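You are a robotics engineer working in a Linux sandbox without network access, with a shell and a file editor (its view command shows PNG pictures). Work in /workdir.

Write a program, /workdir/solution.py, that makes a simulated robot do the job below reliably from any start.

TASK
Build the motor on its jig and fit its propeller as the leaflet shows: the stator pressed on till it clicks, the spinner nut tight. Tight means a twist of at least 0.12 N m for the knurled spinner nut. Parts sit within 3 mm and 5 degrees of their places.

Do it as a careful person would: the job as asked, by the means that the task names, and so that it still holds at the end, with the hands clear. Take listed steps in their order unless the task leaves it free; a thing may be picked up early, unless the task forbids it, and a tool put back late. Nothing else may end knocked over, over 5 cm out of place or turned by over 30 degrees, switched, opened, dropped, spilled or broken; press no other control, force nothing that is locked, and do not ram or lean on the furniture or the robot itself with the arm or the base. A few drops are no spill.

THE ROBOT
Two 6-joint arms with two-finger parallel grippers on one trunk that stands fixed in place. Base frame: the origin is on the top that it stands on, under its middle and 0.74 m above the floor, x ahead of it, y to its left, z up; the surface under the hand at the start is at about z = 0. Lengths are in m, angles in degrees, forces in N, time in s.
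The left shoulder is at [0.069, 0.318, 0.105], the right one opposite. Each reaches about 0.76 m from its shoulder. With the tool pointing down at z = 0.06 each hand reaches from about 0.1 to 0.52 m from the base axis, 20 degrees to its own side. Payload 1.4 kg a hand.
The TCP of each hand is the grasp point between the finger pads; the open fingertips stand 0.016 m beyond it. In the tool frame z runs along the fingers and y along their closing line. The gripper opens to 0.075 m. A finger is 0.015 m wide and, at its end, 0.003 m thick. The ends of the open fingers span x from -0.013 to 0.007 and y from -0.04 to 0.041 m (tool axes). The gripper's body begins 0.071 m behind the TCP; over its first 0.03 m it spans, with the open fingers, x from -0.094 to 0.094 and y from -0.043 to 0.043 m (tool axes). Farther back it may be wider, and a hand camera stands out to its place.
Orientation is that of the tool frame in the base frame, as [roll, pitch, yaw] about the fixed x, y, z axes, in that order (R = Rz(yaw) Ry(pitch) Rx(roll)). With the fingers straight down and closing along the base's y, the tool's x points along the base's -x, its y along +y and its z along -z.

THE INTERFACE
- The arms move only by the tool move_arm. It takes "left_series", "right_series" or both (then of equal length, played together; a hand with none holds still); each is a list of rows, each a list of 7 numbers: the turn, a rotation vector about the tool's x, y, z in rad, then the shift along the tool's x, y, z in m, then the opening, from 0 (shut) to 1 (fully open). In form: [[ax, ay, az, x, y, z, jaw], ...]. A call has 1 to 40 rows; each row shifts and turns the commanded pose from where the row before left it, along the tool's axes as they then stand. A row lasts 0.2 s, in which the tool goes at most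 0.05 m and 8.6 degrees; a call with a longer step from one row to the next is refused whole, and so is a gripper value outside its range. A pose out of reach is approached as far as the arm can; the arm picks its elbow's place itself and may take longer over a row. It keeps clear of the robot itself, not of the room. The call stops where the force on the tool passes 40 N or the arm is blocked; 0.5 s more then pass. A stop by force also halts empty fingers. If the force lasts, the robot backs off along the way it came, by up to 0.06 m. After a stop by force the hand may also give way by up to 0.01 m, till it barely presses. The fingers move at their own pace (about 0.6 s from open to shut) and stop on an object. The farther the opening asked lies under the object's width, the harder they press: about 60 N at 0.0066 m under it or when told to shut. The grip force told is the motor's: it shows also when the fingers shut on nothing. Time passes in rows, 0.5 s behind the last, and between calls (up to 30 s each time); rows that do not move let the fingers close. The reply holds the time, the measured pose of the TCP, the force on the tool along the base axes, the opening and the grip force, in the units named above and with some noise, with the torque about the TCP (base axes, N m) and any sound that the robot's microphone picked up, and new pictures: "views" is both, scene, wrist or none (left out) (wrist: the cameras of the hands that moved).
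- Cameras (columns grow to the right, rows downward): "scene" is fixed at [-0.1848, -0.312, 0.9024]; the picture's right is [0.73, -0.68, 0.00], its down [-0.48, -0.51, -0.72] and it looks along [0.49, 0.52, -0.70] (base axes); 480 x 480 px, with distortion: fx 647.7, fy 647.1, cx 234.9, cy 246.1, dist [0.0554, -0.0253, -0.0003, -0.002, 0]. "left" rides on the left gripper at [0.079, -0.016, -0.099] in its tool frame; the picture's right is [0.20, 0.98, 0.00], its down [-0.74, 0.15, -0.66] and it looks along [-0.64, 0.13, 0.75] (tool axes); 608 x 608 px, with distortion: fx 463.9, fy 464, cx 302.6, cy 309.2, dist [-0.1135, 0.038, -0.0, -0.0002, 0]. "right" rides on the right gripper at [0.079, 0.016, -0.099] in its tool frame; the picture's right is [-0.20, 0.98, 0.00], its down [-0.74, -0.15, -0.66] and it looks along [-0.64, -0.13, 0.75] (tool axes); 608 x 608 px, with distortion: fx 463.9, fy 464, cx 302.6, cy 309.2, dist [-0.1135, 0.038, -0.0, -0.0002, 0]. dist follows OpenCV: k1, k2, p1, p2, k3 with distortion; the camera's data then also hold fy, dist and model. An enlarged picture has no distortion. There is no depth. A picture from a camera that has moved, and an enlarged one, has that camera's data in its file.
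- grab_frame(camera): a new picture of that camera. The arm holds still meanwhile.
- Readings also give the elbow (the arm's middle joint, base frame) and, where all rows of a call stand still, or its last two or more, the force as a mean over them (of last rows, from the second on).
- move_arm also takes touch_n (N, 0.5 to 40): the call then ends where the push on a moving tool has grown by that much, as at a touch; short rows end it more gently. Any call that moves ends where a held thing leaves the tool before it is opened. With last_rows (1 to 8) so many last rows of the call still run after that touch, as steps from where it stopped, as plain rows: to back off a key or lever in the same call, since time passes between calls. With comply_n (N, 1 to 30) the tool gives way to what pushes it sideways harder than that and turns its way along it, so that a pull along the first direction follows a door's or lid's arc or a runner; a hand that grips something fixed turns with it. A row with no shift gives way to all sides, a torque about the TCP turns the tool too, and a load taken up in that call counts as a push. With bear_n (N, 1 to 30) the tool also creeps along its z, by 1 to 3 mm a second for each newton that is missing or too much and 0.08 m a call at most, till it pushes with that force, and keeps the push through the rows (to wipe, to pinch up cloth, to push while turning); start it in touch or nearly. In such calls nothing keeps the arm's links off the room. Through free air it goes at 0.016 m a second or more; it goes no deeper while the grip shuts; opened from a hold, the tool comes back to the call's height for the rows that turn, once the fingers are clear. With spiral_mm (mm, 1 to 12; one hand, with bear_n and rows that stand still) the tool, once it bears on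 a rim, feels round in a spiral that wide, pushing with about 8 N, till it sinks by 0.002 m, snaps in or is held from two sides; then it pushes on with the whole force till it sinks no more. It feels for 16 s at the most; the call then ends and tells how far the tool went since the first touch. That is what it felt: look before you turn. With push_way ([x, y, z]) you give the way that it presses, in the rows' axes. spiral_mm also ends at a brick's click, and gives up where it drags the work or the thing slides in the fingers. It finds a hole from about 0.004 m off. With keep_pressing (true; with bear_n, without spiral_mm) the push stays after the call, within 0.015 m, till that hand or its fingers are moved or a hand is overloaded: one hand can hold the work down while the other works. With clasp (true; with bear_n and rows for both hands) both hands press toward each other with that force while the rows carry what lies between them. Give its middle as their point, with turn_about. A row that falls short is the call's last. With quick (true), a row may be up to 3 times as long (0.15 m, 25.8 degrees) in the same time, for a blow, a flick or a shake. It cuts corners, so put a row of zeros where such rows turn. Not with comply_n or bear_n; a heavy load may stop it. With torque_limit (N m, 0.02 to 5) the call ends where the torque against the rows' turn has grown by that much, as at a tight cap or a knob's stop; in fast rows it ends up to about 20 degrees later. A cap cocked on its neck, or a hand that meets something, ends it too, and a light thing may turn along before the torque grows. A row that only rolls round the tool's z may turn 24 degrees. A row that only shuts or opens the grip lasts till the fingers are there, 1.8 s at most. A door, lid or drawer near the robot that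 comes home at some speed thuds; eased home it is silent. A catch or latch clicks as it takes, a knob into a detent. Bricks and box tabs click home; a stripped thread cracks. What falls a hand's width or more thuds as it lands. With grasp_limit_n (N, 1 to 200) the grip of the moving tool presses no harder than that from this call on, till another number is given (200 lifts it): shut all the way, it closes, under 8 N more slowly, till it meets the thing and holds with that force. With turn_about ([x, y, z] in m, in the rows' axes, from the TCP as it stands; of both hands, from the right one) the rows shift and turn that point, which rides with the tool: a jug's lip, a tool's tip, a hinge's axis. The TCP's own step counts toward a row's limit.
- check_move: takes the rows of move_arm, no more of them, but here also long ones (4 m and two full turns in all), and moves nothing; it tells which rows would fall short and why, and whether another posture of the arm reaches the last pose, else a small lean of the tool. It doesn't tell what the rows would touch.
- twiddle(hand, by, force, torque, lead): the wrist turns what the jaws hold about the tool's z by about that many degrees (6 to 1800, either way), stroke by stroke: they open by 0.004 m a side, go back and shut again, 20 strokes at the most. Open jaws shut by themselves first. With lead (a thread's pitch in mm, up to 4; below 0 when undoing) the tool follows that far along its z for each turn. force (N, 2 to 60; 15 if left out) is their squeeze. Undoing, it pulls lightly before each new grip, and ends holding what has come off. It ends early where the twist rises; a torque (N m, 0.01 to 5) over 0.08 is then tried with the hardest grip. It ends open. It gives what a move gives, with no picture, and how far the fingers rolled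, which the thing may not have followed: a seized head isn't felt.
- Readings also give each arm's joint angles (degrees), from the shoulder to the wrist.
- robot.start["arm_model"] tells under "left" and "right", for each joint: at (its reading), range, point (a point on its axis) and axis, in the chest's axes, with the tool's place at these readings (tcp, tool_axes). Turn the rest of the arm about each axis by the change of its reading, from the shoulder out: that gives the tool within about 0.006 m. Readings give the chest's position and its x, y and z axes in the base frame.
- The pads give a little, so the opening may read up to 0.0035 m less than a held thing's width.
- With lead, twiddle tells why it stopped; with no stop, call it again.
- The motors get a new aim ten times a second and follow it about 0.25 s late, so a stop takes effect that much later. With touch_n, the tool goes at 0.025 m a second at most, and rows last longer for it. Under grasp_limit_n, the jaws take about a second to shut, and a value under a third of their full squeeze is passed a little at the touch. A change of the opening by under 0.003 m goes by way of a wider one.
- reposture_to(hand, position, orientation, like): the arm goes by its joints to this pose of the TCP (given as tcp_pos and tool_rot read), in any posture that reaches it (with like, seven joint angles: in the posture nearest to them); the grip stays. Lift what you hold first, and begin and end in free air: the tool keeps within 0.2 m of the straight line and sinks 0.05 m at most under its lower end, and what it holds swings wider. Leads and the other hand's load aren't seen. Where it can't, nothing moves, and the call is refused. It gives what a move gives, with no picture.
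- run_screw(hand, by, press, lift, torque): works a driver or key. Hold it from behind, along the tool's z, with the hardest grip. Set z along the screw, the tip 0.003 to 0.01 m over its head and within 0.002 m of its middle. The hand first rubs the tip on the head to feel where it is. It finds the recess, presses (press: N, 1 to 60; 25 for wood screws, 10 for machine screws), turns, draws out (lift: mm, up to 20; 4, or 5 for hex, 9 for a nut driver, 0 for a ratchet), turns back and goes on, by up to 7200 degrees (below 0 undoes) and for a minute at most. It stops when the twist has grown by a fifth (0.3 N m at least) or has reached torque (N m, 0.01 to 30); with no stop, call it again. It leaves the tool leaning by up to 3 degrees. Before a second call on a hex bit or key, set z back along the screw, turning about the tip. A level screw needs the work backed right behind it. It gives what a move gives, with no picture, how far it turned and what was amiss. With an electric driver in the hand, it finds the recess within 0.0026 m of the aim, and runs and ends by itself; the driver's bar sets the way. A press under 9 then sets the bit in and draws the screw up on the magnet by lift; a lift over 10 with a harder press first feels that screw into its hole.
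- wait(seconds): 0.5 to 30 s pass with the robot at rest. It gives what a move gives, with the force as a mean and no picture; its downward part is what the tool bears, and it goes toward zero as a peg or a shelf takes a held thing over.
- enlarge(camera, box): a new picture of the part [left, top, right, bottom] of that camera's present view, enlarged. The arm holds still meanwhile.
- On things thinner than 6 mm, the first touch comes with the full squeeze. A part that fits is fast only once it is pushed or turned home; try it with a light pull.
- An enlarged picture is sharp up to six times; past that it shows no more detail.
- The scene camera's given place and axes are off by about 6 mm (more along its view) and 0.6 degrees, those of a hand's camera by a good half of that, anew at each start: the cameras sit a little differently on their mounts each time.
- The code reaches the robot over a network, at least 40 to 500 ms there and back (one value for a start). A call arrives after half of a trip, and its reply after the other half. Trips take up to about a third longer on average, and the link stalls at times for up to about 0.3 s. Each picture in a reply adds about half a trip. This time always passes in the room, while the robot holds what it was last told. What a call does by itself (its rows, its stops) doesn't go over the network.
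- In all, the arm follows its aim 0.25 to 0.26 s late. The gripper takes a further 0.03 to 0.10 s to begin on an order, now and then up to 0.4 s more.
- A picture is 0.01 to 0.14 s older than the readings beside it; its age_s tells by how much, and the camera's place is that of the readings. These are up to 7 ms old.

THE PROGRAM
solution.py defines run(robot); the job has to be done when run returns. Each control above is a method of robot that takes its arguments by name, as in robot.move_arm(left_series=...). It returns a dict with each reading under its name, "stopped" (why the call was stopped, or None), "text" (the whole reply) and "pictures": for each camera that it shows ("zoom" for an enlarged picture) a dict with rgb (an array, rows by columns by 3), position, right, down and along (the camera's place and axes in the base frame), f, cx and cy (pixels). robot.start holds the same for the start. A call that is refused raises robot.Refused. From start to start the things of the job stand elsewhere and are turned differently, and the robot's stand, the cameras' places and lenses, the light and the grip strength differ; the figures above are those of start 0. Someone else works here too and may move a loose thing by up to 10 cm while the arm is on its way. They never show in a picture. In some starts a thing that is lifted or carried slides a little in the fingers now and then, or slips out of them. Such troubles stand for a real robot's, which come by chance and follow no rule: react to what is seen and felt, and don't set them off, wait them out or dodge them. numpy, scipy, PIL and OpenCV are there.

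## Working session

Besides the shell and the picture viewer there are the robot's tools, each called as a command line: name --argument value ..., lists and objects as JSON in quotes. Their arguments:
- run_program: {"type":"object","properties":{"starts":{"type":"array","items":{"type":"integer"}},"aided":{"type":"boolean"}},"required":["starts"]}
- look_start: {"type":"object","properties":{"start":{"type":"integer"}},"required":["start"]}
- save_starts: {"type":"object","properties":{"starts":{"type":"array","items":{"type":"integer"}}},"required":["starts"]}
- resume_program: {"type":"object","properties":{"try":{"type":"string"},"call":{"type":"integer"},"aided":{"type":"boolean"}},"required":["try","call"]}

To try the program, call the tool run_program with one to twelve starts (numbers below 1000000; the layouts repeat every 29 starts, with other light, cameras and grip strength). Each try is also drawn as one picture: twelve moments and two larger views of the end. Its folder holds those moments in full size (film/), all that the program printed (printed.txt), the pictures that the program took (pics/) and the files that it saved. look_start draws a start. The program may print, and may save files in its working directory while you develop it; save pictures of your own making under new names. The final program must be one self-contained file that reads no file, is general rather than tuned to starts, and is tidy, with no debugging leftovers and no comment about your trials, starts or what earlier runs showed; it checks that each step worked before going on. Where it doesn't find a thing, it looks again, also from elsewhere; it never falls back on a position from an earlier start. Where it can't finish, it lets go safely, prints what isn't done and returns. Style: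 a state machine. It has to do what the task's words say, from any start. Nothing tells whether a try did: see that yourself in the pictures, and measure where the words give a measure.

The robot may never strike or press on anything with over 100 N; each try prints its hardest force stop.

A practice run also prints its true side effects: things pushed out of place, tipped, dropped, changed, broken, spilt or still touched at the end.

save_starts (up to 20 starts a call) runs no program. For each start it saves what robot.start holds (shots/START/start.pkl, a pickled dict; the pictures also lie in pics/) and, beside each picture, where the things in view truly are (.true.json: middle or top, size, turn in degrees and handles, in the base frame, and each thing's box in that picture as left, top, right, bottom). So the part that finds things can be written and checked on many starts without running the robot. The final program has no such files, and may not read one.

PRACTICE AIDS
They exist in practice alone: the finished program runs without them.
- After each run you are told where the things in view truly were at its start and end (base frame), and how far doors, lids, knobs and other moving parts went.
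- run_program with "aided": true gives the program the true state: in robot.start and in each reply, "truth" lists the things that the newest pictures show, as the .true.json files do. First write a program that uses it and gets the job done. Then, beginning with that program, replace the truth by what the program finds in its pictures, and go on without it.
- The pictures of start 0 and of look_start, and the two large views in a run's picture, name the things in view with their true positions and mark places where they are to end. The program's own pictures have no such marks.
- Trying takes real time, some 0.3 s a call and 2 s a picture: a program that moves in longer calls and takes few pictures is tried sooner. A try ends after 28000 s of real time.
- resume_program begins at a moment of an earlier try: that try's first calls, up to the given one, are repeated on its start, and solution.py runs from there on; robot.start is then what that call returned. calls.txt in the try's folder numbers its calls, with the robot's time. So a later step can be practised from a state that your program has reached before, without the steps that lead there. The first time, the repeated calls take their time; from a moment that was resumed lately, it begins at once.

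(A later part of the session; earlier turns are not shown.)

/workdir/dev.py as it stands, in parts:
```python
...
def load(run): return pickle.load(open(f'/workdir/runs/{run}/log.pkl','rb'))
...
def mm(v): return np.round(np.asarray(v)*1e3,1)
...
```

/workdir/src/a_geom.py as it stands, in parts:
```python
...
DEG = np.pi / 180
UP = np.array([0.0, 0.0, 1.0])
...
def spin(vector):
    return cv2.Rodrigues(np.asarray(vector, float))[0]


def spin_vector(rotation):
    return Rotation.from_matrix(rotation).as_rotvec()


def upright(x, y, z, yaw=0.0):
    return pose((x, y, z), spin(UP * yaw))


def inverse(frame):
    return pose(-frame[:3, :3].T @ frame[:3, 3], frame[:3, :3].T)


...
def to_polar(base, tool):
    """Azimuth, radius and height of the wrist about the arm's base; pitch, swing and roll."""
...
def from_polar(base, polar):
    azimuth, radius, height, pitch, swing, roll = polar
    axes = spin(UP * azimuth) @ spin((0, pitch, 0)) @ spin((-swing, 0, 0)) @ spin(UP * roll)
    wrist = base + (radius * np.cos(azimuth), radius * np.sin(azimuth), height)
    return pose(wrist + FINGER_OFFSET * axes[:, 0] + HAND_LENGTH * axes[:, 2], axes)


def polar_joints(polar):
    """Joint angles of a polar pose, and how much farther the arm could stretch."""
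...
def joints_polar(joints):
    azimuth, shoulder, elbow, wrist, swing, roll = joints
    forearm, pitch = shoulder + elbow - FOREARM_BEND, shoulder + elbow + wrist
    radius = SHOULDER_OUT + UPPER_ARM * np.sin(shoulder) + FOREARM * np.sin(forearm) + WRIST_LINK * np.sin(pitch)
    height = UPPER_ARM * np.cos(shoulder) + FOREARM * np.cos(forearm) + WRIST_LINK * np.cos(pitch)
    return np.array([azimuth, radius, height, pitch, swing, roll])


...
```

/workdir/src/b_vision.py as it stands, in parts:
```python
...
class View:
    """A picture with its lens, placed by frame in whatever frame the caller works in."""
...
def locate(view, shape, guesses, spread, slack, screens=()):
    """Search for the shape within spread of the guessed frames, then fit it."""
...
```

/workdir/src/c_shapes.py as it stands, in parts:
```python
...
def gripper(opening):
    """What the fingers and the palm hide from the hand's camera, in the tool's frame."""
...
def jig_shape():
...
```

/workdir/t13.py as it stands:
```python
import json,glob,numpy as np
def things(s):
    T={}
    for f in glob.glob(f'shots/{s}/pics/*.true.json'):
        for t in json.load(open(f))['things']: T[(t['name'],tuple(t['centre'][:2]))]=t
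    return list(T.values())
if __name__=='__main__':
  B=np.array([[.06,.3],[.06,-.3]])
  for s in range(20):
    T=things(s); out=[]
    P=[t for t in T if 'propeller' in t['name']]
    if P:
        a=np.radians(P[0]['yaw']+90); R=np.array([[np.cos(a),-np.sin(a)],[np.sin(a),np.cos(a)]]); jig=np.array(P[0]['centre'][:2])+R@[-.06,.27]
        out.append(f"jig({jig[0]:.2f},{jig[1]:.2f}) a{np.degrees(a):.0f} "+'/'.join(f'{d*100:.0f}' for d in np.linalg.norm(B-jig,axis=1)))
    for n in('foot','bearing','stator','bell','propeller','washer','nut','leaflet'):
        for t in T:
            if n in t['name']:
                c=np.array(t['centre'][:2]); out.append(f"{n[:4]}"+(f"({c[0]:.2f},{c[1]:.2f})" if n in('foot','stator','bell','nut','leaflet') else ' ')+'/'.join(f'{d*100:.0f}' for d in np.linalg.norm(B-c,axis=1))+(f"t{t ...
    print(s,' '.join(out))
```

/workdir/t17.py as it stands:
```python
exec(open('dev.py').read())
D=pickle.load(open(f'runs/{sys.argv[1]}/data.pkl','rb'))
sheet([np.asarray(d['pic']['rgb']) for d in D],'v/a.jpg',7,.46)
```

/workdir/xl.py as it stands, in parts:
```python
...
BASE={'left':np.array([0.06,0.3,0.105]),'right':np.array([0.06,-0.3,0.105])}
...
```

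run_program --starts '[0,2,3,4,8,10,14,15,19]' --aided true

```text
start 0: the program ran to its end; ended at 96 s after 71 calls; force stops 1, the hardest at 46 N; side effects: none; picture: runs/021_start0/film.png
truly, at the start (base frame, m): motor foot middle [0.279, 0.699, 0.014], turned 156.0 degrees; ball bearing middle [0.368, 0.613, 0.017], turned -90.0 degrees; ball bearing middle [0.368, 0.509, 0.017], turned -90.0 degrees; brass spacer middle [0.368, 0.561, 0.018], turned -90.0 degrees; rotor bell middle [0.292, 0.454, 0.027], turned -116.0 degrees; black propeller middle [0.388, 0.03, 0.019], turned -90.0 degrees; red washer middle [0.368, 0.457, 0.017], turned -90.0 degrees; copper wound stator middle [0.218, 0.225, 0.007], turned -7.0 degrees; knurled spinner nut middle [0.467, 0.105, 0.013], turned 108.0 degrees; sticky notes middle [0.658, -0.17, 0.005], turned -78.0 degrees; ear defenders middle [0.618, 0.78, 0.041], turned -70.0 degrees
truly, at the end (base frame, m): motor foot middle [0.279, 0.699, 0.014], turned 156.0 degrees; ball bearing middle [0.368, 0.613, 0.017], turned -90.0 degrees; ball bearing middle [0.368, 0.509, 0.017], turned -90.0 degrees; brass spacer middle [0.368, 0.561, 0.018], turned -90.0 degrees; rotor bell middle [0.292, 0.454, 0.027], turned -116.0 degrees; black propeller middle [0.388, 0.03, 0.019], turned -90.0 degrees; red washer middle [0.368, 0.457, 0.017], turned -90.0 degrees; copper wound stator middle [0.218, 0.225, 0.007], turned -7.0 degrees; knurled spinner nut middle [0.467, 0.105, 0.013], turned 108.0 degrees; leaflet middle [0.614, 0.332, 0.133], turned -96.0 degrees

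start 2: the program ran to its end; ended at 118 s after 71 calls; force stops 0; side effects: none; picture: runs/021_start2/film.png
truly, at the start (base frame, m): motor foot middle [0.174, 0.05, 0.014], turned 108.0 degrees; ball bearing middle [0.368, 0.263, 0.017], turned -90.0 degrees; ball bearing middle [0.368, 0.159, 0.017], turned -90.0 degrees; brass spacer middle [0.368, 0.211, 0.018], turned -90.0 degrees; rotor bell middle [0.507, -0.257, 0.027], turned -1.0 degrees; black propeller middle [0.388, -0.32, 0.019], turned -90.0 degrees; red washer middle [0.368, 0.107, 0.017], turned -90.0 degrees; copper wound stator middle [0.347, 0.054, 0.007], turned -103.0 degrees; knurled spinner nut middle [0.249, -0.153, 0.013], turned 36.0 degrees; ear defenders middle [0.618, 0.43, 0.041], turned -70.0 degrees; leaflet middle [0.604, 0.068, 0.133], turned -101.0 degrees
truly, at the end (base frame, m): motor foot middle [0.174, 0.05, 0.014], turned 108.0 degrees; ball bearing middle [0.368, 0.263, 0.017], turned -90.0 degrees; ball bearing middle [0.368, 0.159, 0.017], turned -90.0 degrees; brass spacer middle [0.368, 0.211, 0.018], turned -90.0 degrees; rotor bell middle [0.507, -0.257, 0.027], turned -1.0 degrees; black propeller middle [0.388, -0.32, 0.019], turned -90.0 degrees; red washer middle [0.368, 0.107, 0.017], turned -90.0 degrees; copper wound stator middle [0.347, 0.054, 0.007], turned -103.0 degrees; knurled spinner nut middle [0.249, -0.153, 0.013], turned 36.0 degrees

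start 3: the program ran to its end; ended at 107 s after 65 calls; force stops 0; side effects: none; picture: runs/021_start3/film.png
truly, at the start (base frame, m): motor foot middle [0.125, 0.578, 0.014], turned -70.0 degrees; ball bearing middle [0.32, 0.546, 0.008], turned -90.0 degrees; ball bearing middle [0.318, 0.459, 0.017], turned -90.0 degrees; brass spacer middle [0.318, 0.511, 0.018], turned -90.0 degrees; rotor bell middle [0.398, 0.17, 0.027], turned 110.0 degrees; black propeller middle [0.338, -0.02, 0.019], turned -90.0 degrees; red washer middle [0.318, 0.407, 0.017], turned -90.0 degrees; copper wound stator middle [0.405, 0.556, 0.007], turned -52.0 degrees; knurled spinner nut middle [0.393, 0.233, 0.013], turned -98.0 degrees; sticky notes middle [0.608, -0.22, 0.005], turned -78.0 degrees; ear defenders middle [0.568, 0.73, 0.041], turned -70.0 degrees
truly, at the end (base frame, m): motor foot middle [0.125, 0.578, 0.014], turned -70.0 degrees; ball bearing middle [0.32, 0.546, 0.008], turned -90.0 degrees; ball bearing middle [0.318, 0.459, 0.017], turned -90.0 degrees; brass spacer middle [0.318, 0.511, 0.018], turned -90.0 degrees; rotor bell middle [0.398, 0.17, 0.027], turned 110.0 degrees; black propeller middle [0.338, -0.02, 0.019], turned -90.0 degrees; red washer middle [0.318, 0.407, 0.017], turned -90.0 degrees; copper wound stator middle [0.405, 0.556, 0.007], turned -52.0 degrees; knurled spinner nut middle [0.393, 0.233, 0.013], turned -98.0 degrees; leaflet middle [0.555, 0.193, 0.133], turned -87.0 degrees

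start 4: the program ran to its end; ended at 97 s after 71 calls; force stops 0; side effects: none; picture: runs/021_start4/film.png
truly, at the start (base frame, m): motor foot middle [0.244, 0.074, 0.014], turned -68.0 degrees; ball bearing middle [0.367, 0.251, 0.013], turned -86.0 degrees; ball bearing middle [0.37, 0.133, 0.008], turned -95.0 degrees; brass spacer middle [0.368, 0.211, 0.018], turned -90.0 degrees; rotor bell middle [0.467, -0.064, 0.027], turned -98.0 degrees; black propeller middle [0.388, -0.32, 0.019], turned -90.0 degrees; red washer middle [0.368, 0.107, 0.017], turned -90.0 degrees; copper wound stator middle [0.158, -0.208, 0.007], turned -121.0 degrees; knurled spinner nut middle [0.338, -0.16, 0.013], turned -89.0 degrees; ear defenders middle [0.618, 0.43, 0.041], turned -70.0 degrees; leaflet middle [0.647, -0.059, 0.133], turned -90.0 degrees
truly, at the end (base frame, m): motor foot middle [0.244, 0.074, 0.014], turned -68.0 degrees; ball bearing middle [0.367, 0.251, 0.013], turned -86.0 degrees; ball bearing middle [0.37, 0.133, 0.008], turned -95.0 degrees; brass spacer middle [0.368, 0.211, 0.018], turned -90.0 degrees; rotor bell middle [0.467, -0.064, 0.027], turned -98.0 degrees; black propeller middle [0.388, -0.32, 0.019], turned -90.0 degrees; red washer middle [0.368, 0.107, 0.017], turned -90.0 degrees; copper wound stator middle [0.158, -0.208, 0.007], turned -121.0 degrees; knurled spinner nut middle [0.338, -0.16, 0.013], turned -89.0 degrees

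start 8: the program ran to its end; ended at 96 s after 71 calls; force stops 0; side effects: none; picture: runs/021_start8/film.png
truly, at the start (base frame, m): motor foot middle [0.211, 0.111, 0.014], turned 101.0 degrees; ball bearing middle [0.368, 0.163, 0.017], turned -90.0 degrees; ball bearing middle [0.365, 0.075, 0.008], turned -92.0 degrees; brass spacer middle [0.368, 0.111, 0.018], turned -90.0 degrees; rotor bell middle [0.447, -0.086, 0.027], turned -133.0 degrees; black propeller middle [0.388, -0.42, 0.019], turned -90.0 degrees; red washer middle [0.368, 0.007, 0.017], turned -90.0 degrees; copper wound stator middle [0.165, -0.215, 0.007], turned -2.0 degrees; ear defenders middle [0.618, 0.33, 0.041], turned -70.0 degrees; leaflet middle [0.635, -0.195, 0.133], turned -81.0 degrees; sticky notes middle [0.658, -0.62, 0.005], turned -78.0 degrees
truly, at the end (base frame, m): motor foot middle [0.211, 0.111, 0.014], turned 101.0 degrees; ball bearing middle [0.365, 0.075, 0.008], turned -92.0 degrees; rotor bell middle [0.447, -0.086, 0.027], turned -133.0 degrees; black propeller middle [0.388, -0.42, 0.019], turned -90.0 degrees; red washer middle [0.368, 0.007, 0.017], turned -90.0 degrees; copper wound stator middle [0.165, -0.215, 0.007], turned -2.0 degrees; knurled spinner nut middle [0.173, -0.515, 0.013], turned 77.0 degrees

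start 10: the program ran to its end; ended at 99 s after 71 calls; force stops 0; side effects: none; picture: runs/021_start10/film.png
truly, at the start (base frame, m): motor foot middle [0.28, -0.027, 0.014], turned 20.0 degrees; ball bearing middle [0.368, 0.163, 0.017], turned -90.0 degrees; ball bearing middle [0.368, 0.059, 0.017], turned -90.0 degrees; brass spacer middle [0.367, 0.095, 0.014], turned -90.0 degrees; rotor bell middle [0.168, -0.14, 0.027], turned 116.0 degrees; black propeller middle [0.388, -0.42, 0.019], turned -90.0 degrees; red washer middle [0.368, 0.007, 0.017], turned -90.0 degrees; copper wound stator middle [0.16, -0.026, 0.007], turned -10.0 degrees; knurled spinner nut middle [0.164, -0.494, 0.013], turned 50.0 degrees; leaflet middle [0.554, -0.186, 0.133], turned -81.0 degrees; ear defenders middle [0.618, 0.33, 0.041], turned -70.0 degrees; sticky notes middle [0.658, -0.62, 0.005], turned -78.0 degrees
truly, at the end (base frame, m): motor foot middle [0.28, -0.027, 0.014], turned 20.0 degrees; ball bearing middle [0.368, 0.163, 0.017], turned -90.0 degrees; ball bearing middle [0.368, 0.059, 0.017], turned -90.0 degrees; brass spacer middle [0.367, 0.095, 0.014], turned -90.0 degrees; rotor bell middle [0.168, -0.14, 0.027], turned 116.0 degrees; black propeller middle [0.388, -0.42, 0.019], turned -90.0 degrees; red washer middle [0.368, 0.007, 0.017], turned -90.0 degrees; copper wound stator middle [0.16, -0.026, 0.007], turned -10.0 degrees; knurled spinner nut middle [0.164, -0.494, 0.013], turned 50.0 degrees; leaflet middle [0.554, -0.186, 0.133], turned -81.0 degrees

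start 14: the program ran to its end; ended at 99 s after 71 calls; force stops 0; side effects: none; picture: runs/021_start14/film.png
truly, at the start (base frame, m): motor foot middle [0.247, 0.181, 0.014], turned 178.0 degrees; ball bearing middle [0.37, 0.25, 0.012], turned -89.0 degrees; ball bearing middle [0.368, 0.159, 0.017], turned -90.0 degrees; brass spacer middle [0.368, 0.211, 0.018], turned -90.0 degrees; rotor bell middle [0.188, -0.051, 0.027], turned -176.0 degrees; black propeller middle [0.388, -0.32, 0.019], turned -90.0 degrees; red washer middle [0.368, 0.107, 0.017], turned -90.0 degrees; copper wound stator middle [0.42, -0.133, 0.007], turned -81.0 degrees; knurled spinner nut middle [0.339, -0.201, 0.013], turned 162.0 degrees; ear defenders middle [0.618, 0.43, 0.041], turned -70.0 degrees; leaflet middle [0.564, -0.116, 0.133], turned -90.0 degrees; sticky notes middle [0.658, -0.52, 0.005], turned -78.0 degrees
truly, at the end (base frame, m): motor foot middle [0.247, 0.181, 0.014], turned 178.0 degrees; rotor bell middle [0.188, -0.051, 0.027], turned -176.0 degrees; black propeller middle [0.388, -0.32, 0.019], turned -90.0 degrees; red washer middle [0.368, 0.107, 0.017], turned -90.0 degrees; copper wound stator middle [0.42, -0.133, 0.007], turned -81.0 degrees; knurled spinner nut middle [0.339, -0.201, 0.013], turned 162.0 degrees; leaflet middle [0.564, -0.116, 0.133], turned -90.0 degrees

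start 15: the program ran to its end; ended at 89 s after 65 calls; force stops 0; side effects: none; picture: runs/021_start15/film.png
truly, at the start (base frame, m): motor foot middle [0.162, 0.478, 0.014], turned -179.0 degrees; ball bearing middle [0.318, 0.513, 0.017], turned -90.0 degrees; ball bearing middle [0.318, 0.409, 0.017], turned -90.0 degrees; brass spacer middle [0.318, 0.461, 0.018], turned -90.0 degrees; rotor bell middle [0.105, -0.03, 0.027], turned -161.0 degrees; black propeller middle [0.338, -0.07, 0.019], turned -90.0 degrees; red washer middle [0.318, 0.357, 0.017], turned -90.0 degrees; copper wound stator middle [0.14, 0.379, 0.007], turned -123.0 degrees; knurled spinner nut middle [0.401, 0.112, 0.013], turned -29.0 degrees; sticky notes middle [0.608, -0.27, 0.005], turned -78.0 degrees; ear defenders middle [0.568, 0.68, 0.041], turned -70.0 degrees; leaflet middle [0.555, 0.105, 0.133], turned -88.0 degrees
truly, at the end (base frame, m): motor foot middle [0.162, 0.478, 0.014], turned -179.0 degrees; ball bearing middle [0.318, 0.513, 0.017], turned -90.0 degrees; ball bearing middle [0.318, 0.409, 0.017], turned -90.0 degrees; brass spacer middle [0.318, 0.461, 0.018], turned -90.0 degrees; rotor bell middle [0.105, -0.03, 0.027], turned -161.0 degrees; black propeller middle [0.338, -0.07, 0.019], turned -90.0 degrees; red washer middle [0.318, 0.357, 0.017], turned -90.0 degrees; copper wound stator middle [0.14, 0.379, 0.007], turned -123.0 degrees; knurled spinner nut middle [0.401, 0.112, 0.013], turned -29.0 degrees; leaflet middle [0.555, 0.105, 0.133], turned -88.0 degrees

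start 19: the program ran to its end; ended at 105 s after 65 calls; force stops 0; side effects: none; picture: runs/021_start19/film.png
truly, at the start (base frame, m): motor foot middle [0.422, 0.486, 0.014], turned 109.0 degrees; ball bearing middle [0.318, 0.563, 0.017], turned -90.0 degrees; ball bearing middle [0.318, 0.459, 0.017], turned -87.0 degrees; brass spacer middle [0.318, 0.511, 0.018], turned -90.0 degrees; rotor bell middle [0.408, 0.274, 0.027], turned 158.0 degrees; black propeller middle [0.338, -0.02, 0.019], turned -90.0 degrees; red washer middle [0.322, 0.422, 0.012], turned -88.0 degrees; copper wound stator middle [0.161, 0.454, 0.007], turned -123.0 degrees; knurled spinner nut middle [0.189, -0.067, 0.013], turned 94.0 degrees; sticky notes middle [0.608, -0.22, 0.005], turned -78.0 degrees; ear defenders middle [0.568, 0.73, 0.041], turned -70.0 degrees
truly, at the end (base frame, m): motor foot middle [0.422, 0.486, 0.014], turned 109.0 degrees; ball bearing middle [0.318, 0.563, 0.017], turned -90.0 degrees; ball bearing middle [0.318, 0.459, 0.017], turned -87.0 degrees; brass spacer middle [0.318, 0.511, 0.018], turned -90.0 degrees; rotor bell middle [0.408, 0.274, 0.027], turned 158.0 degrees; black propeller middle [0.338, -0.02, 0.019], turned -90.0 degrees; red washer middle [0.322, 0.422, 0.012], turned -88.0 degrees; copper wound stator middle [0.161, 0.454, 0.007], turned -123.0 degrees; knurled spinner nut middle [0.189, -0.067, 0.013], turned 94.0 degrees; leaflet middle [0.59, 0.167, 0.133], turned -98.0 degrees
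```

```bash
cd /workdir; cat runs/021_start0/out.txt; grep -h -e cal -e STOP -e "no pose" runs/021*/out.txt; cat runs/021_start0/calls.txt | cut -c1-150 | head -80
```

```text
left cal True [ 78.3 -15.1 -96.9] 8.4
right cal True [ 84.2  17.2 -98.7] 15.8
left swept 40.9
0.34 80 24 [231.3 242.  211.5]
0.34 -80 24 [232.2 358.9 210.2]
0.3 0 12 [248.2 299.7 184.1]
0.2 0 0 [327.1 300.2 106.7]
STOP the right forearm leant on something, up to 36 N | stops so far: 1 | stopped in row 5 (right hand): the arm was blocked (forearm on something outside); the commanded pose is now the measured one
STOP the right forearm leant on something, up to 46 N | hardest press of base, trunk or arm so far: 46 N | stops so far: 2 | stopped in row 2 (right hand): the arm was blocked (forearm on something outside); the commanded pose is now the measured one
STOP hardest press of base, trunk or arm so far: 46 N | stops so far: 3, the hardest at 46 N | stopped in row 6 (right hand): the force on the tool passed its limit at 46 N (the readings are from after the stop); the commanded pose is now the measured one
right swept 75.7
STOP the right forearm leant on something, up to 20 N | hardest press of base, trunk or arm so far: 46 N | stops so far: 4, the hardest at 46 N | stopped in row 8 (right hand): the arm was blocked; the commanded pose is now the measured one
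0.34 80 32 [ 212.3 -356.1  240.9]
STOP the right forearm leant on something, up to 16 N | hardest press of base, trunk or arm so far: 46 N | stops so far: 6, the hardest at 46 N | stopped in row 4 (right hand): the arm was blocked; the commanded pose is now the measured one
0.34 -80 32 [230.6 210.  200.6]
0.3 0 32 [276.6 184.7 141.9]
end 96.2
left cal True [ 78.3 -15.1 -96.9] 8.4
right cal True [ 84.2  17.2 -98.7] 15.8
STOP the right forearm leant on something, up to 36 N | stops so far: 1 | stopped in row 5 (right hand): the arm was blocked (forearm on something outside); the commanded pose is now the measured one
STOP the right forearm leant on something, up to 46 N | hardest press of base, trunk or arm so far: 46 N | stops so far: 2 | stopped in row 2 (right hand): the arm was blocked (forearm on something outside); the commanded pose is now the measured one
STOP hardest press of base, trunk or arm so far: 46 N | stops so far: 3, the hardest at 46 N | stopped in row 6 (right hand): the force on the tool passed its limit at 46 N (the readings are from after the stop); the commanded pose is now the measured one
STOP the right forearm leant on something, up to 20 N | hardest press of base, trunk or arm so far: 46 N | stops so far: 4, the hardest at 46 N | stopped in row 8 (right hand): the arm was blocked; the commanded pose is now the measured one
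STOP the right forearm leant on something, up to 16 N | hardest press of base, trunk or arm so far: 46 N | stops so far: 6, the hardest at 46 N | stopped in row 4 (right hand): the arm was blocked; the commanded pose is now the measured one
left cal True [ 80.  -17.9 -98.8] 6.8
right cal True [ 73.6  15.7 -97.1] 14.2
left cal True [ 77.5 -19.9 -95.4] 6.9
right cal True [  81.4   18.4 -105.2] 14.3
left cal True [ 75.8 -17.5 -93.2] 8.4
right cal True [  77.8   15.1 -101.1] 15.7
no pose 0.34 80
no pose 0.34 -80
left cal True [  74.   -12.4 -100.6] 9.4
right cal True [ 77.5  19.3 -98.8] 17.6
no pose 0.34 80
no pose 0.34 -80
STOP the right forearm leant on something, up to 25 N | stops so far: 1 | stopped in row 10 (right hand): the arm was blocked (forearm on something outside); the commanded pose is now the measured one
left cal True [  83.2  -14.9 -105.3] 7.9
right cal True [ 77.6  14.9 -96.4] 16.6
left cal True [ 72.  -15.  -93.6] 9.7
right cal True [ 71.4  12.6 -95. ] 18.4
no pose 0.34 80
no pose 0.34 -80
STOP the right forearm leant on something, up to 28 N | stops so far: 1 | stopped in row 10 (right hand): the arm was blocked (forearm on something outside); the commanded pose is now the measured one
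left cal True [ 82.3 -13.1 -98.1] 6.6
right cal True [  79.9   14.7 -100. ] 14.0
left cal True [  81.8  -18.  -104.5] 6.7
right cal True [  78.2   15.4 -100.9] 13.9
1 0.1 s grab_frame
2 0.3 s grab_frame
3 2.8 s move_arm
4 7.6 s move_arm
5 8.4 s move_arm
6 8.5 s enlarge
7 8.7 s enlarge
8 11.9 s move_arm
9 15.0 s move_arm
10 15.8 s move_arm
11 15.9 s enlarge
12 16.1 s enlarge
13 20.9 s move_arm
14 21.1 s grab_frame
15 22.9 s move_arm
16 23.0 s grab_frame
17 24.8 s move_arm
18 24.9 s grab_frame
19 26.8 s move_arm
20 26.9 s grab_frame
21 28.8 s move_arm
22 28.9 s grab_frame
23 34.3 s move_arm
24 34.4 s grab_frame
25 36.5 s move_arm
26 36.6 s grab_frame
27 38.7 s move_arm
28 38.8 s grab_frame
29 40.9 s move_arm
30 41.0 s grab_frame
31 47.4 s move_arm
32 48.2 s move_arm
33 48.4 s enlarge
34 53.5 s move_arm
35 54.3 s move_arm
36 54.4 s enlarge
37 57.3 s move_arm
38 58.1 s move_arm
39 58.2 s enlarge
40 59.7 s move_arm
41 60.5 s move_arm
42 60.6 s enlarge
43 62.8 s move_arm
44 64.4 s move_arm
45 64.5 s grab_frame
46 65.7 s move_arm
47 65.8 s grab_frame
48 67.5 s move_arm
49 67.6 s grab_frame
50 69.5 s move_arm
51 69.6 s grab_frame
52 71.7 s move_arm
53 71.8 s grab_frame
54 72.7 s move_arm
55 72.8 s grab_frame
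56 73.7 s move_arm
57 73.8 s grab_frame
58 74.6 s move_arm
59 74.8 s grab_frame
60 75.7 s move_arm
61 75.8 s grab_frame
62 78.0 s move_arm
63 79.3 s move_arm
64 79.4 s enlarge
65 80.8 s move_arm
66 87.1 s move_arm
67 87.2 s enlarge
68 90.1 s move_arm
69 91.0 s move_arm
70 91.1 s enlarge
71 96.2 s move_arm
```

View /workdir/runs/021_start0/film.png

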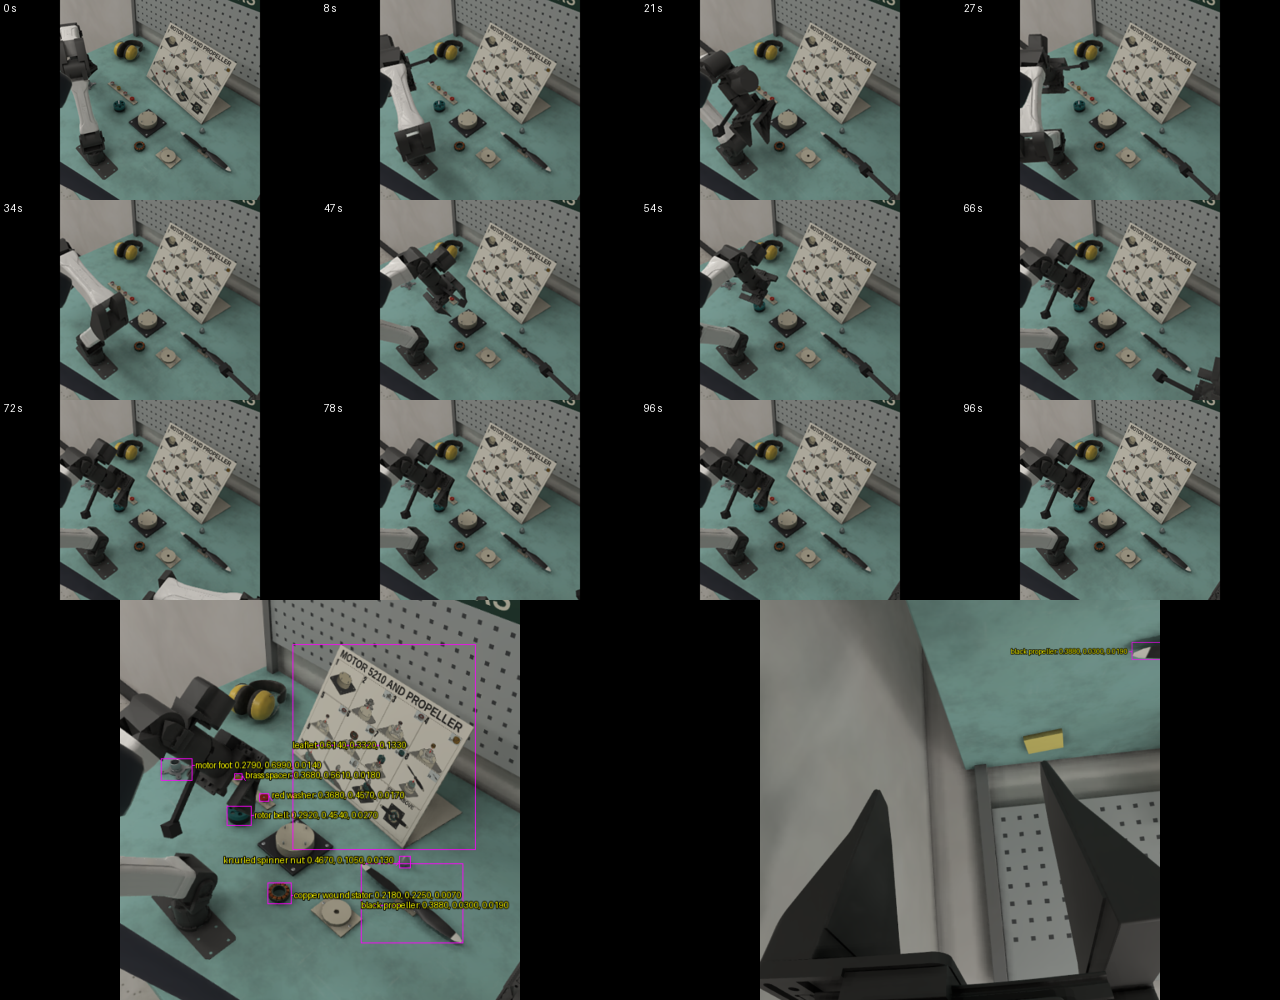

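```bash
cd /workdir && grep -l STOP runs/021*/out.txt; grep -B3 -A2 STOP runs/021_start{3,19}/out.txt | cut -c1-150; python3 - <<'EOF'
import pickle,numpy as np
D=pickle.load(open('runs/021_start0/data.pkl','rb'))
for d in D:
    if d['side']=='right': print(d['tag'],d['t'],d['joints'],np.round(d['read'][:3,3],3))
EOF
python3 t17.py 021_start0
```

```text
runs/021_start0/out.txt
runs/021_start19/out.txt
runs/021_start3/out.txt
runs/021_start3/out.txt-no pose 0.34 -80
runs/021_start3/out.txt-0.3 0 20 [171.4 274.5 173.3]
runs/021_start3/out.txt-0.2 0 0 [270.3 251.7 109.3]
runs/021_start3/out.txt:STOP the right forearm leant on something, up to 28 N | stops so far: 1 | stopped in row 10 (right hand): the arm was blocked 
runs/021_start3/out.txt-right swept 86.3
runs/021_start3/out.txt-0.34 80 28 [297.4 123.1 205. ]
--
runs/021_start19/out.txt-no pose 0.34 -80
runs/021_start19/out.txt-0.3 0 16 [188.2 271.1 174.2]
runs/021_start19/out.txt-0.2 0 0 [270.8 251.7 101.3]
runs/021_start19/out.txt:STOP the right forearm leant on something, up to 25 N | stops so far: 1 | stopped in row 10 (right hand): the arm was blocked
runs/021_start19/out.txt-right swept 83.7
runs/021_start19/out.txt-0.34 80 28 [291.1 127.8 201.8]
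A 64.4 [22.6, -45.1, 0.0, 108.0, 82.3, 90.5, 90.6] [ 0.193 -0.199  0.259]
A 65.7 [22.4, -45.1, 0.0, 107.9, 82.2, 90.2, 90.3] [ 0.193 -0.198  0.26 ]
A 67.5 [-4.9, -45.0, 0.0, 107.9, 81.9, 89.9, 90.0] [ 0.226 -0.27   0.26 ]
A 69.5 [-40.4, -45.2, 0.0, 108.0, 82.0, 89.6, 90.2] [ 0.212 -0.37   0.261]
A 71.7 [-73.5, -49.3, 0.0, 107.2, 88.4, 71.8, 84.6] [ 0.182 -0.382  0.274]
B 72.7 [-73.3, -49.4, 0.0, 107.2, 88.4, 72.1, 84.5] [ 0.181 -0.382  0.274]
B 73.7 [-73.3, -49.4, 0.0, 107.2, 88.4, 72.1, 84.5] [ 0.181 -0.382  0.274]
B 74.6 [-73.4, -49.4, 0.0, 107.2, 88.4, 72.1, 84.5] [ 0.181 -0.382  0.274]
B 75.7 [-73.4, -49.4, 0.0, 107.2, 88.4, 72.1, 84.5] [ 0.181 -0.382  0.274]
J 79.3 [-48.3, -39.8, 0.0, 108.8, 81.7, 74.5, 48.9] [ 0.212 -0.356  0.241]
J 87.1 [67.0, 36.7, 0.0, 46.1, 64.9, 90.3, 81.0] [0.231 0.21  0.201]
J 91.0 [65.9, 43.8, 0.0, 42.7, 62.2, 90.0, -0.1] [0.277 0.185 0.142]
```

View /workdir/v/a.jpg

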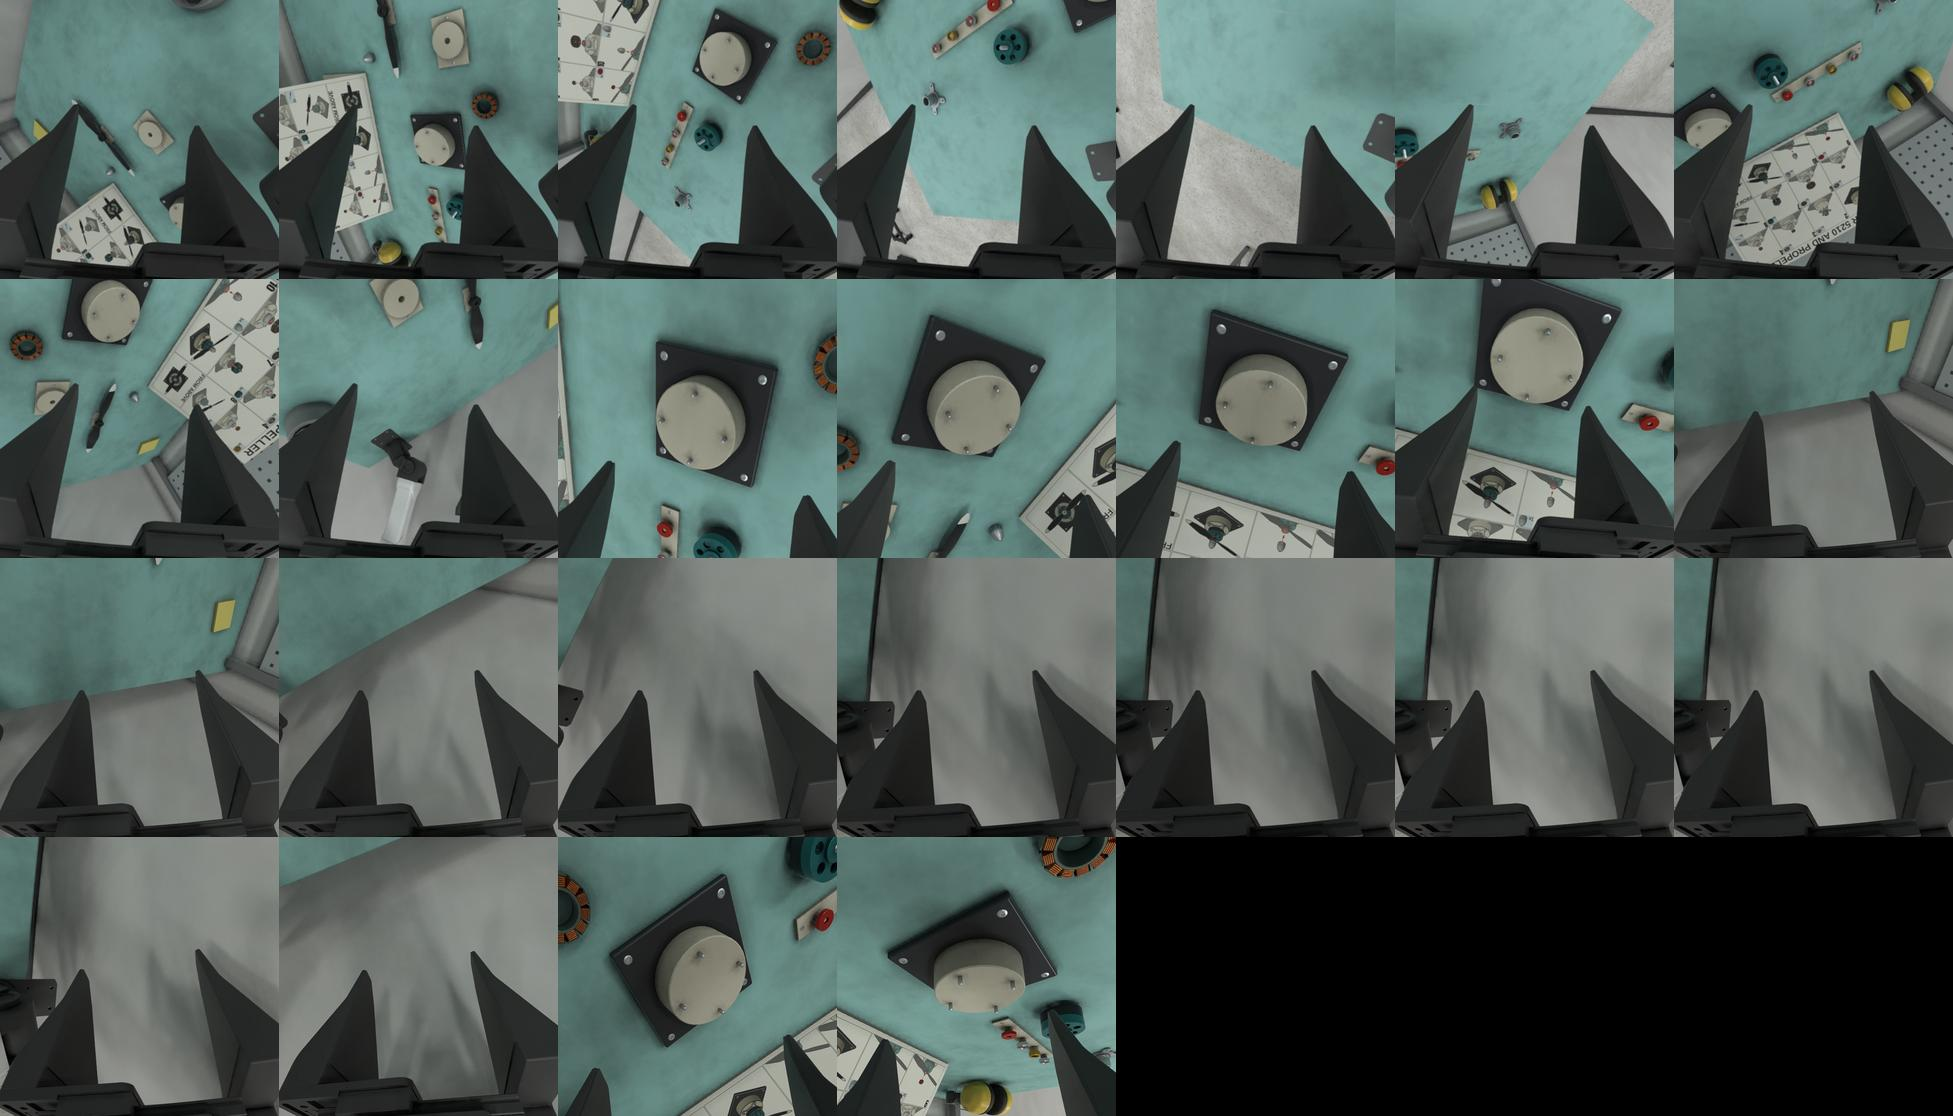

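```bash
cd /workdir
cat > t19.py <<'EOF'
exec(open('dev.py').read())
from scipy.optimize import least_squares
import t13
def jigtruth(s):
    P=[t for t in t13.things(s%29) if 'propeller' in t['name']][0]; a=np.radians(P['yaw']+90)
    return upright(*(np.array(P['centre'])*[1,1,0]+spin(UP*a)@[-.06,.27,0]),a)
def corr(side,read,o): return from_polar(BASE[side],joints_polar(polar_joints(to_polar(BASE[side],read))[0]+o))
if __name__=='__main__':
  J=jig_shape(); G=gripper(.075); out={}
  for run in sorted(glob.glob('runs/02[01]_*')):
    s=int(run.split('start')[1]); D=pickle.load(open(run+'/data.pkl','rb')); JT=jigtruth(s)
    for d in D:
        if d['tag']!='J': continue
        v=View(d['pic'],d['read']@d['mount']); t0=time.time()
        F,sup,sh=locate(v,J,[JT@upright(0,0,0,a*DEG) for a in(-8,-4,0,4,8)],.04,(.02,.02,.02,.1,.1,.1),[(G,d['read'])])
        d['X']=inverse(d['read'])@F; d['sup']=sup*(sh>.5)
        print(s,d['side'],mm(F[:3,3]-JT[:3,3]),np.round(spin_vector(F[:3,:3]@JT[:3,:3].T)/DEG,1),round(sup,2),round(sh,2),round(time.time()-t0,1))
    out[s]=(JT,D)
  pickle.dump(out,open('v/survey.pkl','wb'))
EOF
python3 t19.py
```

```text
1 left [ -1.8 -33.   24.8] [-5.9 -0.6  3. ] 0.86 1.0 0.3
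1 left [  3.3 -28.3  22.2] [-0.4 -0.2  3. ] 0.31 1.0 0.3
1 left [ -2.3 -32.3  21. ] [-5.6 -1.2  2.8] 0.8 0.98 0.3
1 right [19.2 -2.4  5.2] [-2.2 -4.3  1.8] 0.83 1.0 0.3
1 right [19.9  2.8  8. ] [-1.3 -4.2  2.1] 0.85 1.0 0.3
1 right [18.2  1.2  4.6] [-1.7 -4.3  2.3] 0.8 1.0 0.3
1 right [10.7  4.9  1.5] [-1.7 -4.   3.4] 0.85 0.99 0.4
13 left [  3.4 -18.2   8.8] [-2.2 -1.3 -1.6] 0.85 1.0 0.3
13 left [  3.2 -17.2   8.8] [-2.1 -1.4 -1.8] 0.82 1.0 0.3
13 left [  2. -18.   7.] [-2.4 -1.4 -2. ] 0.85 0.98 0.3
13 left [  0.1 -12.5   1.1] [-2.8 -0.9 -1.9] 0.89 0.95 0.4
13 right [-5.6  4.3  2.6] [ 2.3  2.5 -2.6] 0.8 1.0 0.3
13 right [-6.6  2.4  2.5] [ 2.1  2.6 -2.6] 0.84 1.0 0.3
13 right [-4.2  1.6  2.9] [ 2.2  2.4 -3. ] 0.85 1.0 0.3
0 left [-1.3  9.2 -1.8] [ 3.1  1.5 -2.8] 0.82 1.0 0.3
0 left [-5.7  6.2 -4.4] [ 3.   1.5 -3. ] 0.79 1.0 0.3
0 left [-2.1  6.  -1.6] [ 2.7  1.3 -3.8] 0.85 1.0 0.3
0 left [-0.8  4.9  0.3] [ 1.8  1.3 -4.4] 0.88 0.96 0.4
0 right [-35.7   4.1  -9.6] [ 0.  0. -8.] 0.0 0.0 0.0
0 right [-4.7  0.9  6.5] [ 1.9  2.6 -1.9] 0.82 1.0 0.3
0 right [-2.3  1.4  7.8] [ 1.7  3.1 -2.6] 0.78 1.0 0.3
10 left [ -4.8 -13.3   7.7] [-2.9  1.2  1.3] 0.89 1.0 0.3
10 left [ -3.5 -14.    8.1] [-2.7  0.8  1.3] 0.87 1.0 0.3
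10 left [ -5.6 -13.6   7.8] [-3.1  0.8  1. ] 0.81 1.0 0.3
10 right [-3.9  4.8  0.6] [ 2.   1.9 -2. ] 0.86 1.0 0.3
10 right [-7.5  4.5 -2.8] [ 2.1  2.3 -1.7] 0.86 1.0 0.3
10 right [-4.7  3.  -1. ] [ 1.7  2.  -2.4] 0.85 1.0 0.3
10 right [-3.9  2.1 -0. ] [ 1.3  1.9 -2.8] 0.9 0.94 0.4
14 left [5.3 7.2 0. ] [0.4 0.3 2. ] 0.9 1.0 0.3
14 left [ 6.4  7.6 -1.4] [0.7 0.3 2.4] 0.87 1.0 0.3
14 left [ 4.7  5.9 -0.2] [0.6 0.1 2. ] 0.83 1.0 0.3
14 right [-2.5  8.   4. ] [ 2.5  1.2 -2.8] 0.86 1.0 0.3
14 right [-4.5  7.5  3. ] [ 2.4  1.3 -2.5] 0.88 1.0 0.4
14 right [-2.3  6.6  3. ] [ 2.4  0.9 -2.9] 0.82 1.0 0.3
14 right [-4.4  4.8  1.2] [ 1.6  0.9 -3.1] 0.88 0.93 0.4
15 left [-1.3  6.6 -3.2] [0.9 1.3 0.7] 0.73 1.0 0.3
15 left [-0.4  4.9  0.6] [1.  1.4 0.3] 0.8 0.98 0.4
15 right [3.9 0.1 2.7] [ 0.5  0.4 -1.2] 0.81 1.0 0.3
15 right [ 3.4 -0.3  3.6] [ 0.2  0.1 -1.1] 0.84 1.0 0.3
15 right [ 4.2 -0.2  3.3] [ 0.4  0.1 -1.2] 0.76 1.0 0.3
19 left [ 0.3 -0.4  0.2] [-1.3  0.6  3.4] 0.83 1.0 0.3
19 left [-0.7 -1.6  0.1] [-0.5  0.5  3.4] 0.88 0.99 0.4
19 right [-3.9 11.8 13.7] [ 3.1  1.7 -1.7] 0.82 1.0 0.3
19 right [-7.2 12.2 13.8] [ 3.   1.8 -1.6] 0.83 1.0 0.3
19 right [-4.3 10.7 13. ] [ 2.1  2.1 -2.5] 0.79 1.0 0.3
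2 left [ 1.9 14.5 -3.8] [1.1 1.6 1.3] 0.91 1.0 0.4
2 left [ 4.3 15.9 -4.7] [1.5 1.4 1.8] 0.9 1.0 0.3
2 left [ 2.1 13.5 -1.9] [1.4 1.5 1.4] 0.84 1.0 0.3
2 right [-2.1  3.6  2.1] [ 1.5  1.7 -2.6] 0.84 1.0 0.3
2 right [-3.7  1.9  0.7] [ 1.5  1.7 -2.3] 0.88 1.0 0.3
2 right [-1.9  2.2  1.3] [ 1.6  1.4 -2.6] 0.8 1.0 0.3
2 right [-2.9  2.1  2. ] [ 1.1  1.3 -2.8] 0.89 0.93 0.4
3 left [-1.6 10.  -5.5] [ 2.3  1.5 -0.6] 0.83 1.0 0.3
3 left [-0.7  6.8  0.6] [ 1.9  1.6 -1.5] 0.89 1.0 0.4
3 right [1.  8.5 8.3] [ 1.4  0.1 -0.9] 0.76 1.0 0.3
3 right [ 0.9  6.9 10.2] [ 1.3  0.  -1.1] 0.81 1.0 0.3
3 right [3.4 6.5 9.9] [ 0.7  0.2 -2. ] 0.77 1.0 0.3
4 left [-1.8  3.  -2.6] [ 0.7  0.7 -1.2] 0.89 1.0 0.3
4 left [-0.9  2.7 -2.5] [ 0.3  0.8 -0.9] 0.88 1.0 0.3
4 left [-0.8  2.4 -0.8] [ 0.3  0.5 -1.2] 0.83 1.0 0.3
4 right [ 6.2 13.   8.6] [ 1.4 -1.9  0.7] 0.76 1.0 0.3
4 right [ 4.  17.9  8.1] [ 2.1 -1.5  1.2] 0.86 1.0 0.3
4 right [ 4.5 15.   6.1] [ 1.8 -1.7  0.9] 0.8 1.0 0.3
4 right [-0.2 11.3  0.7] [ 1.6 -1.2  1.1] 0.88 0.97 0.4
8 left [ 6.9 -1.9  5.5] [-0.1 -1.1  0.7] 0.84 1.0 0.3
8 left [ 8.  -1.7  4.4] [ 0.  -1.2  1. ] 0.8 1.0 0.3
8 left [ 6.5 -3.   4.8] [-0.4 -1.4  0.6] 0.73 1.0 0.3
8 right [ -5.8 -11.8  -7.4] [-2.4  2.1  1.8] 0.8 1.0 0.3
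8 right [ -2.6 -13.1  -7.2] [-2.6  2.   2.1] 0.79 1.0 0.3
8 right [ -3.  -11.5  -4.4] [-2.4  2.   2. ] 0.8 1.0 0.3
8 right [ 0.4 -8.9  0.5] [-2.3  2.2  2.1] 0.83 0.96 0.4
```

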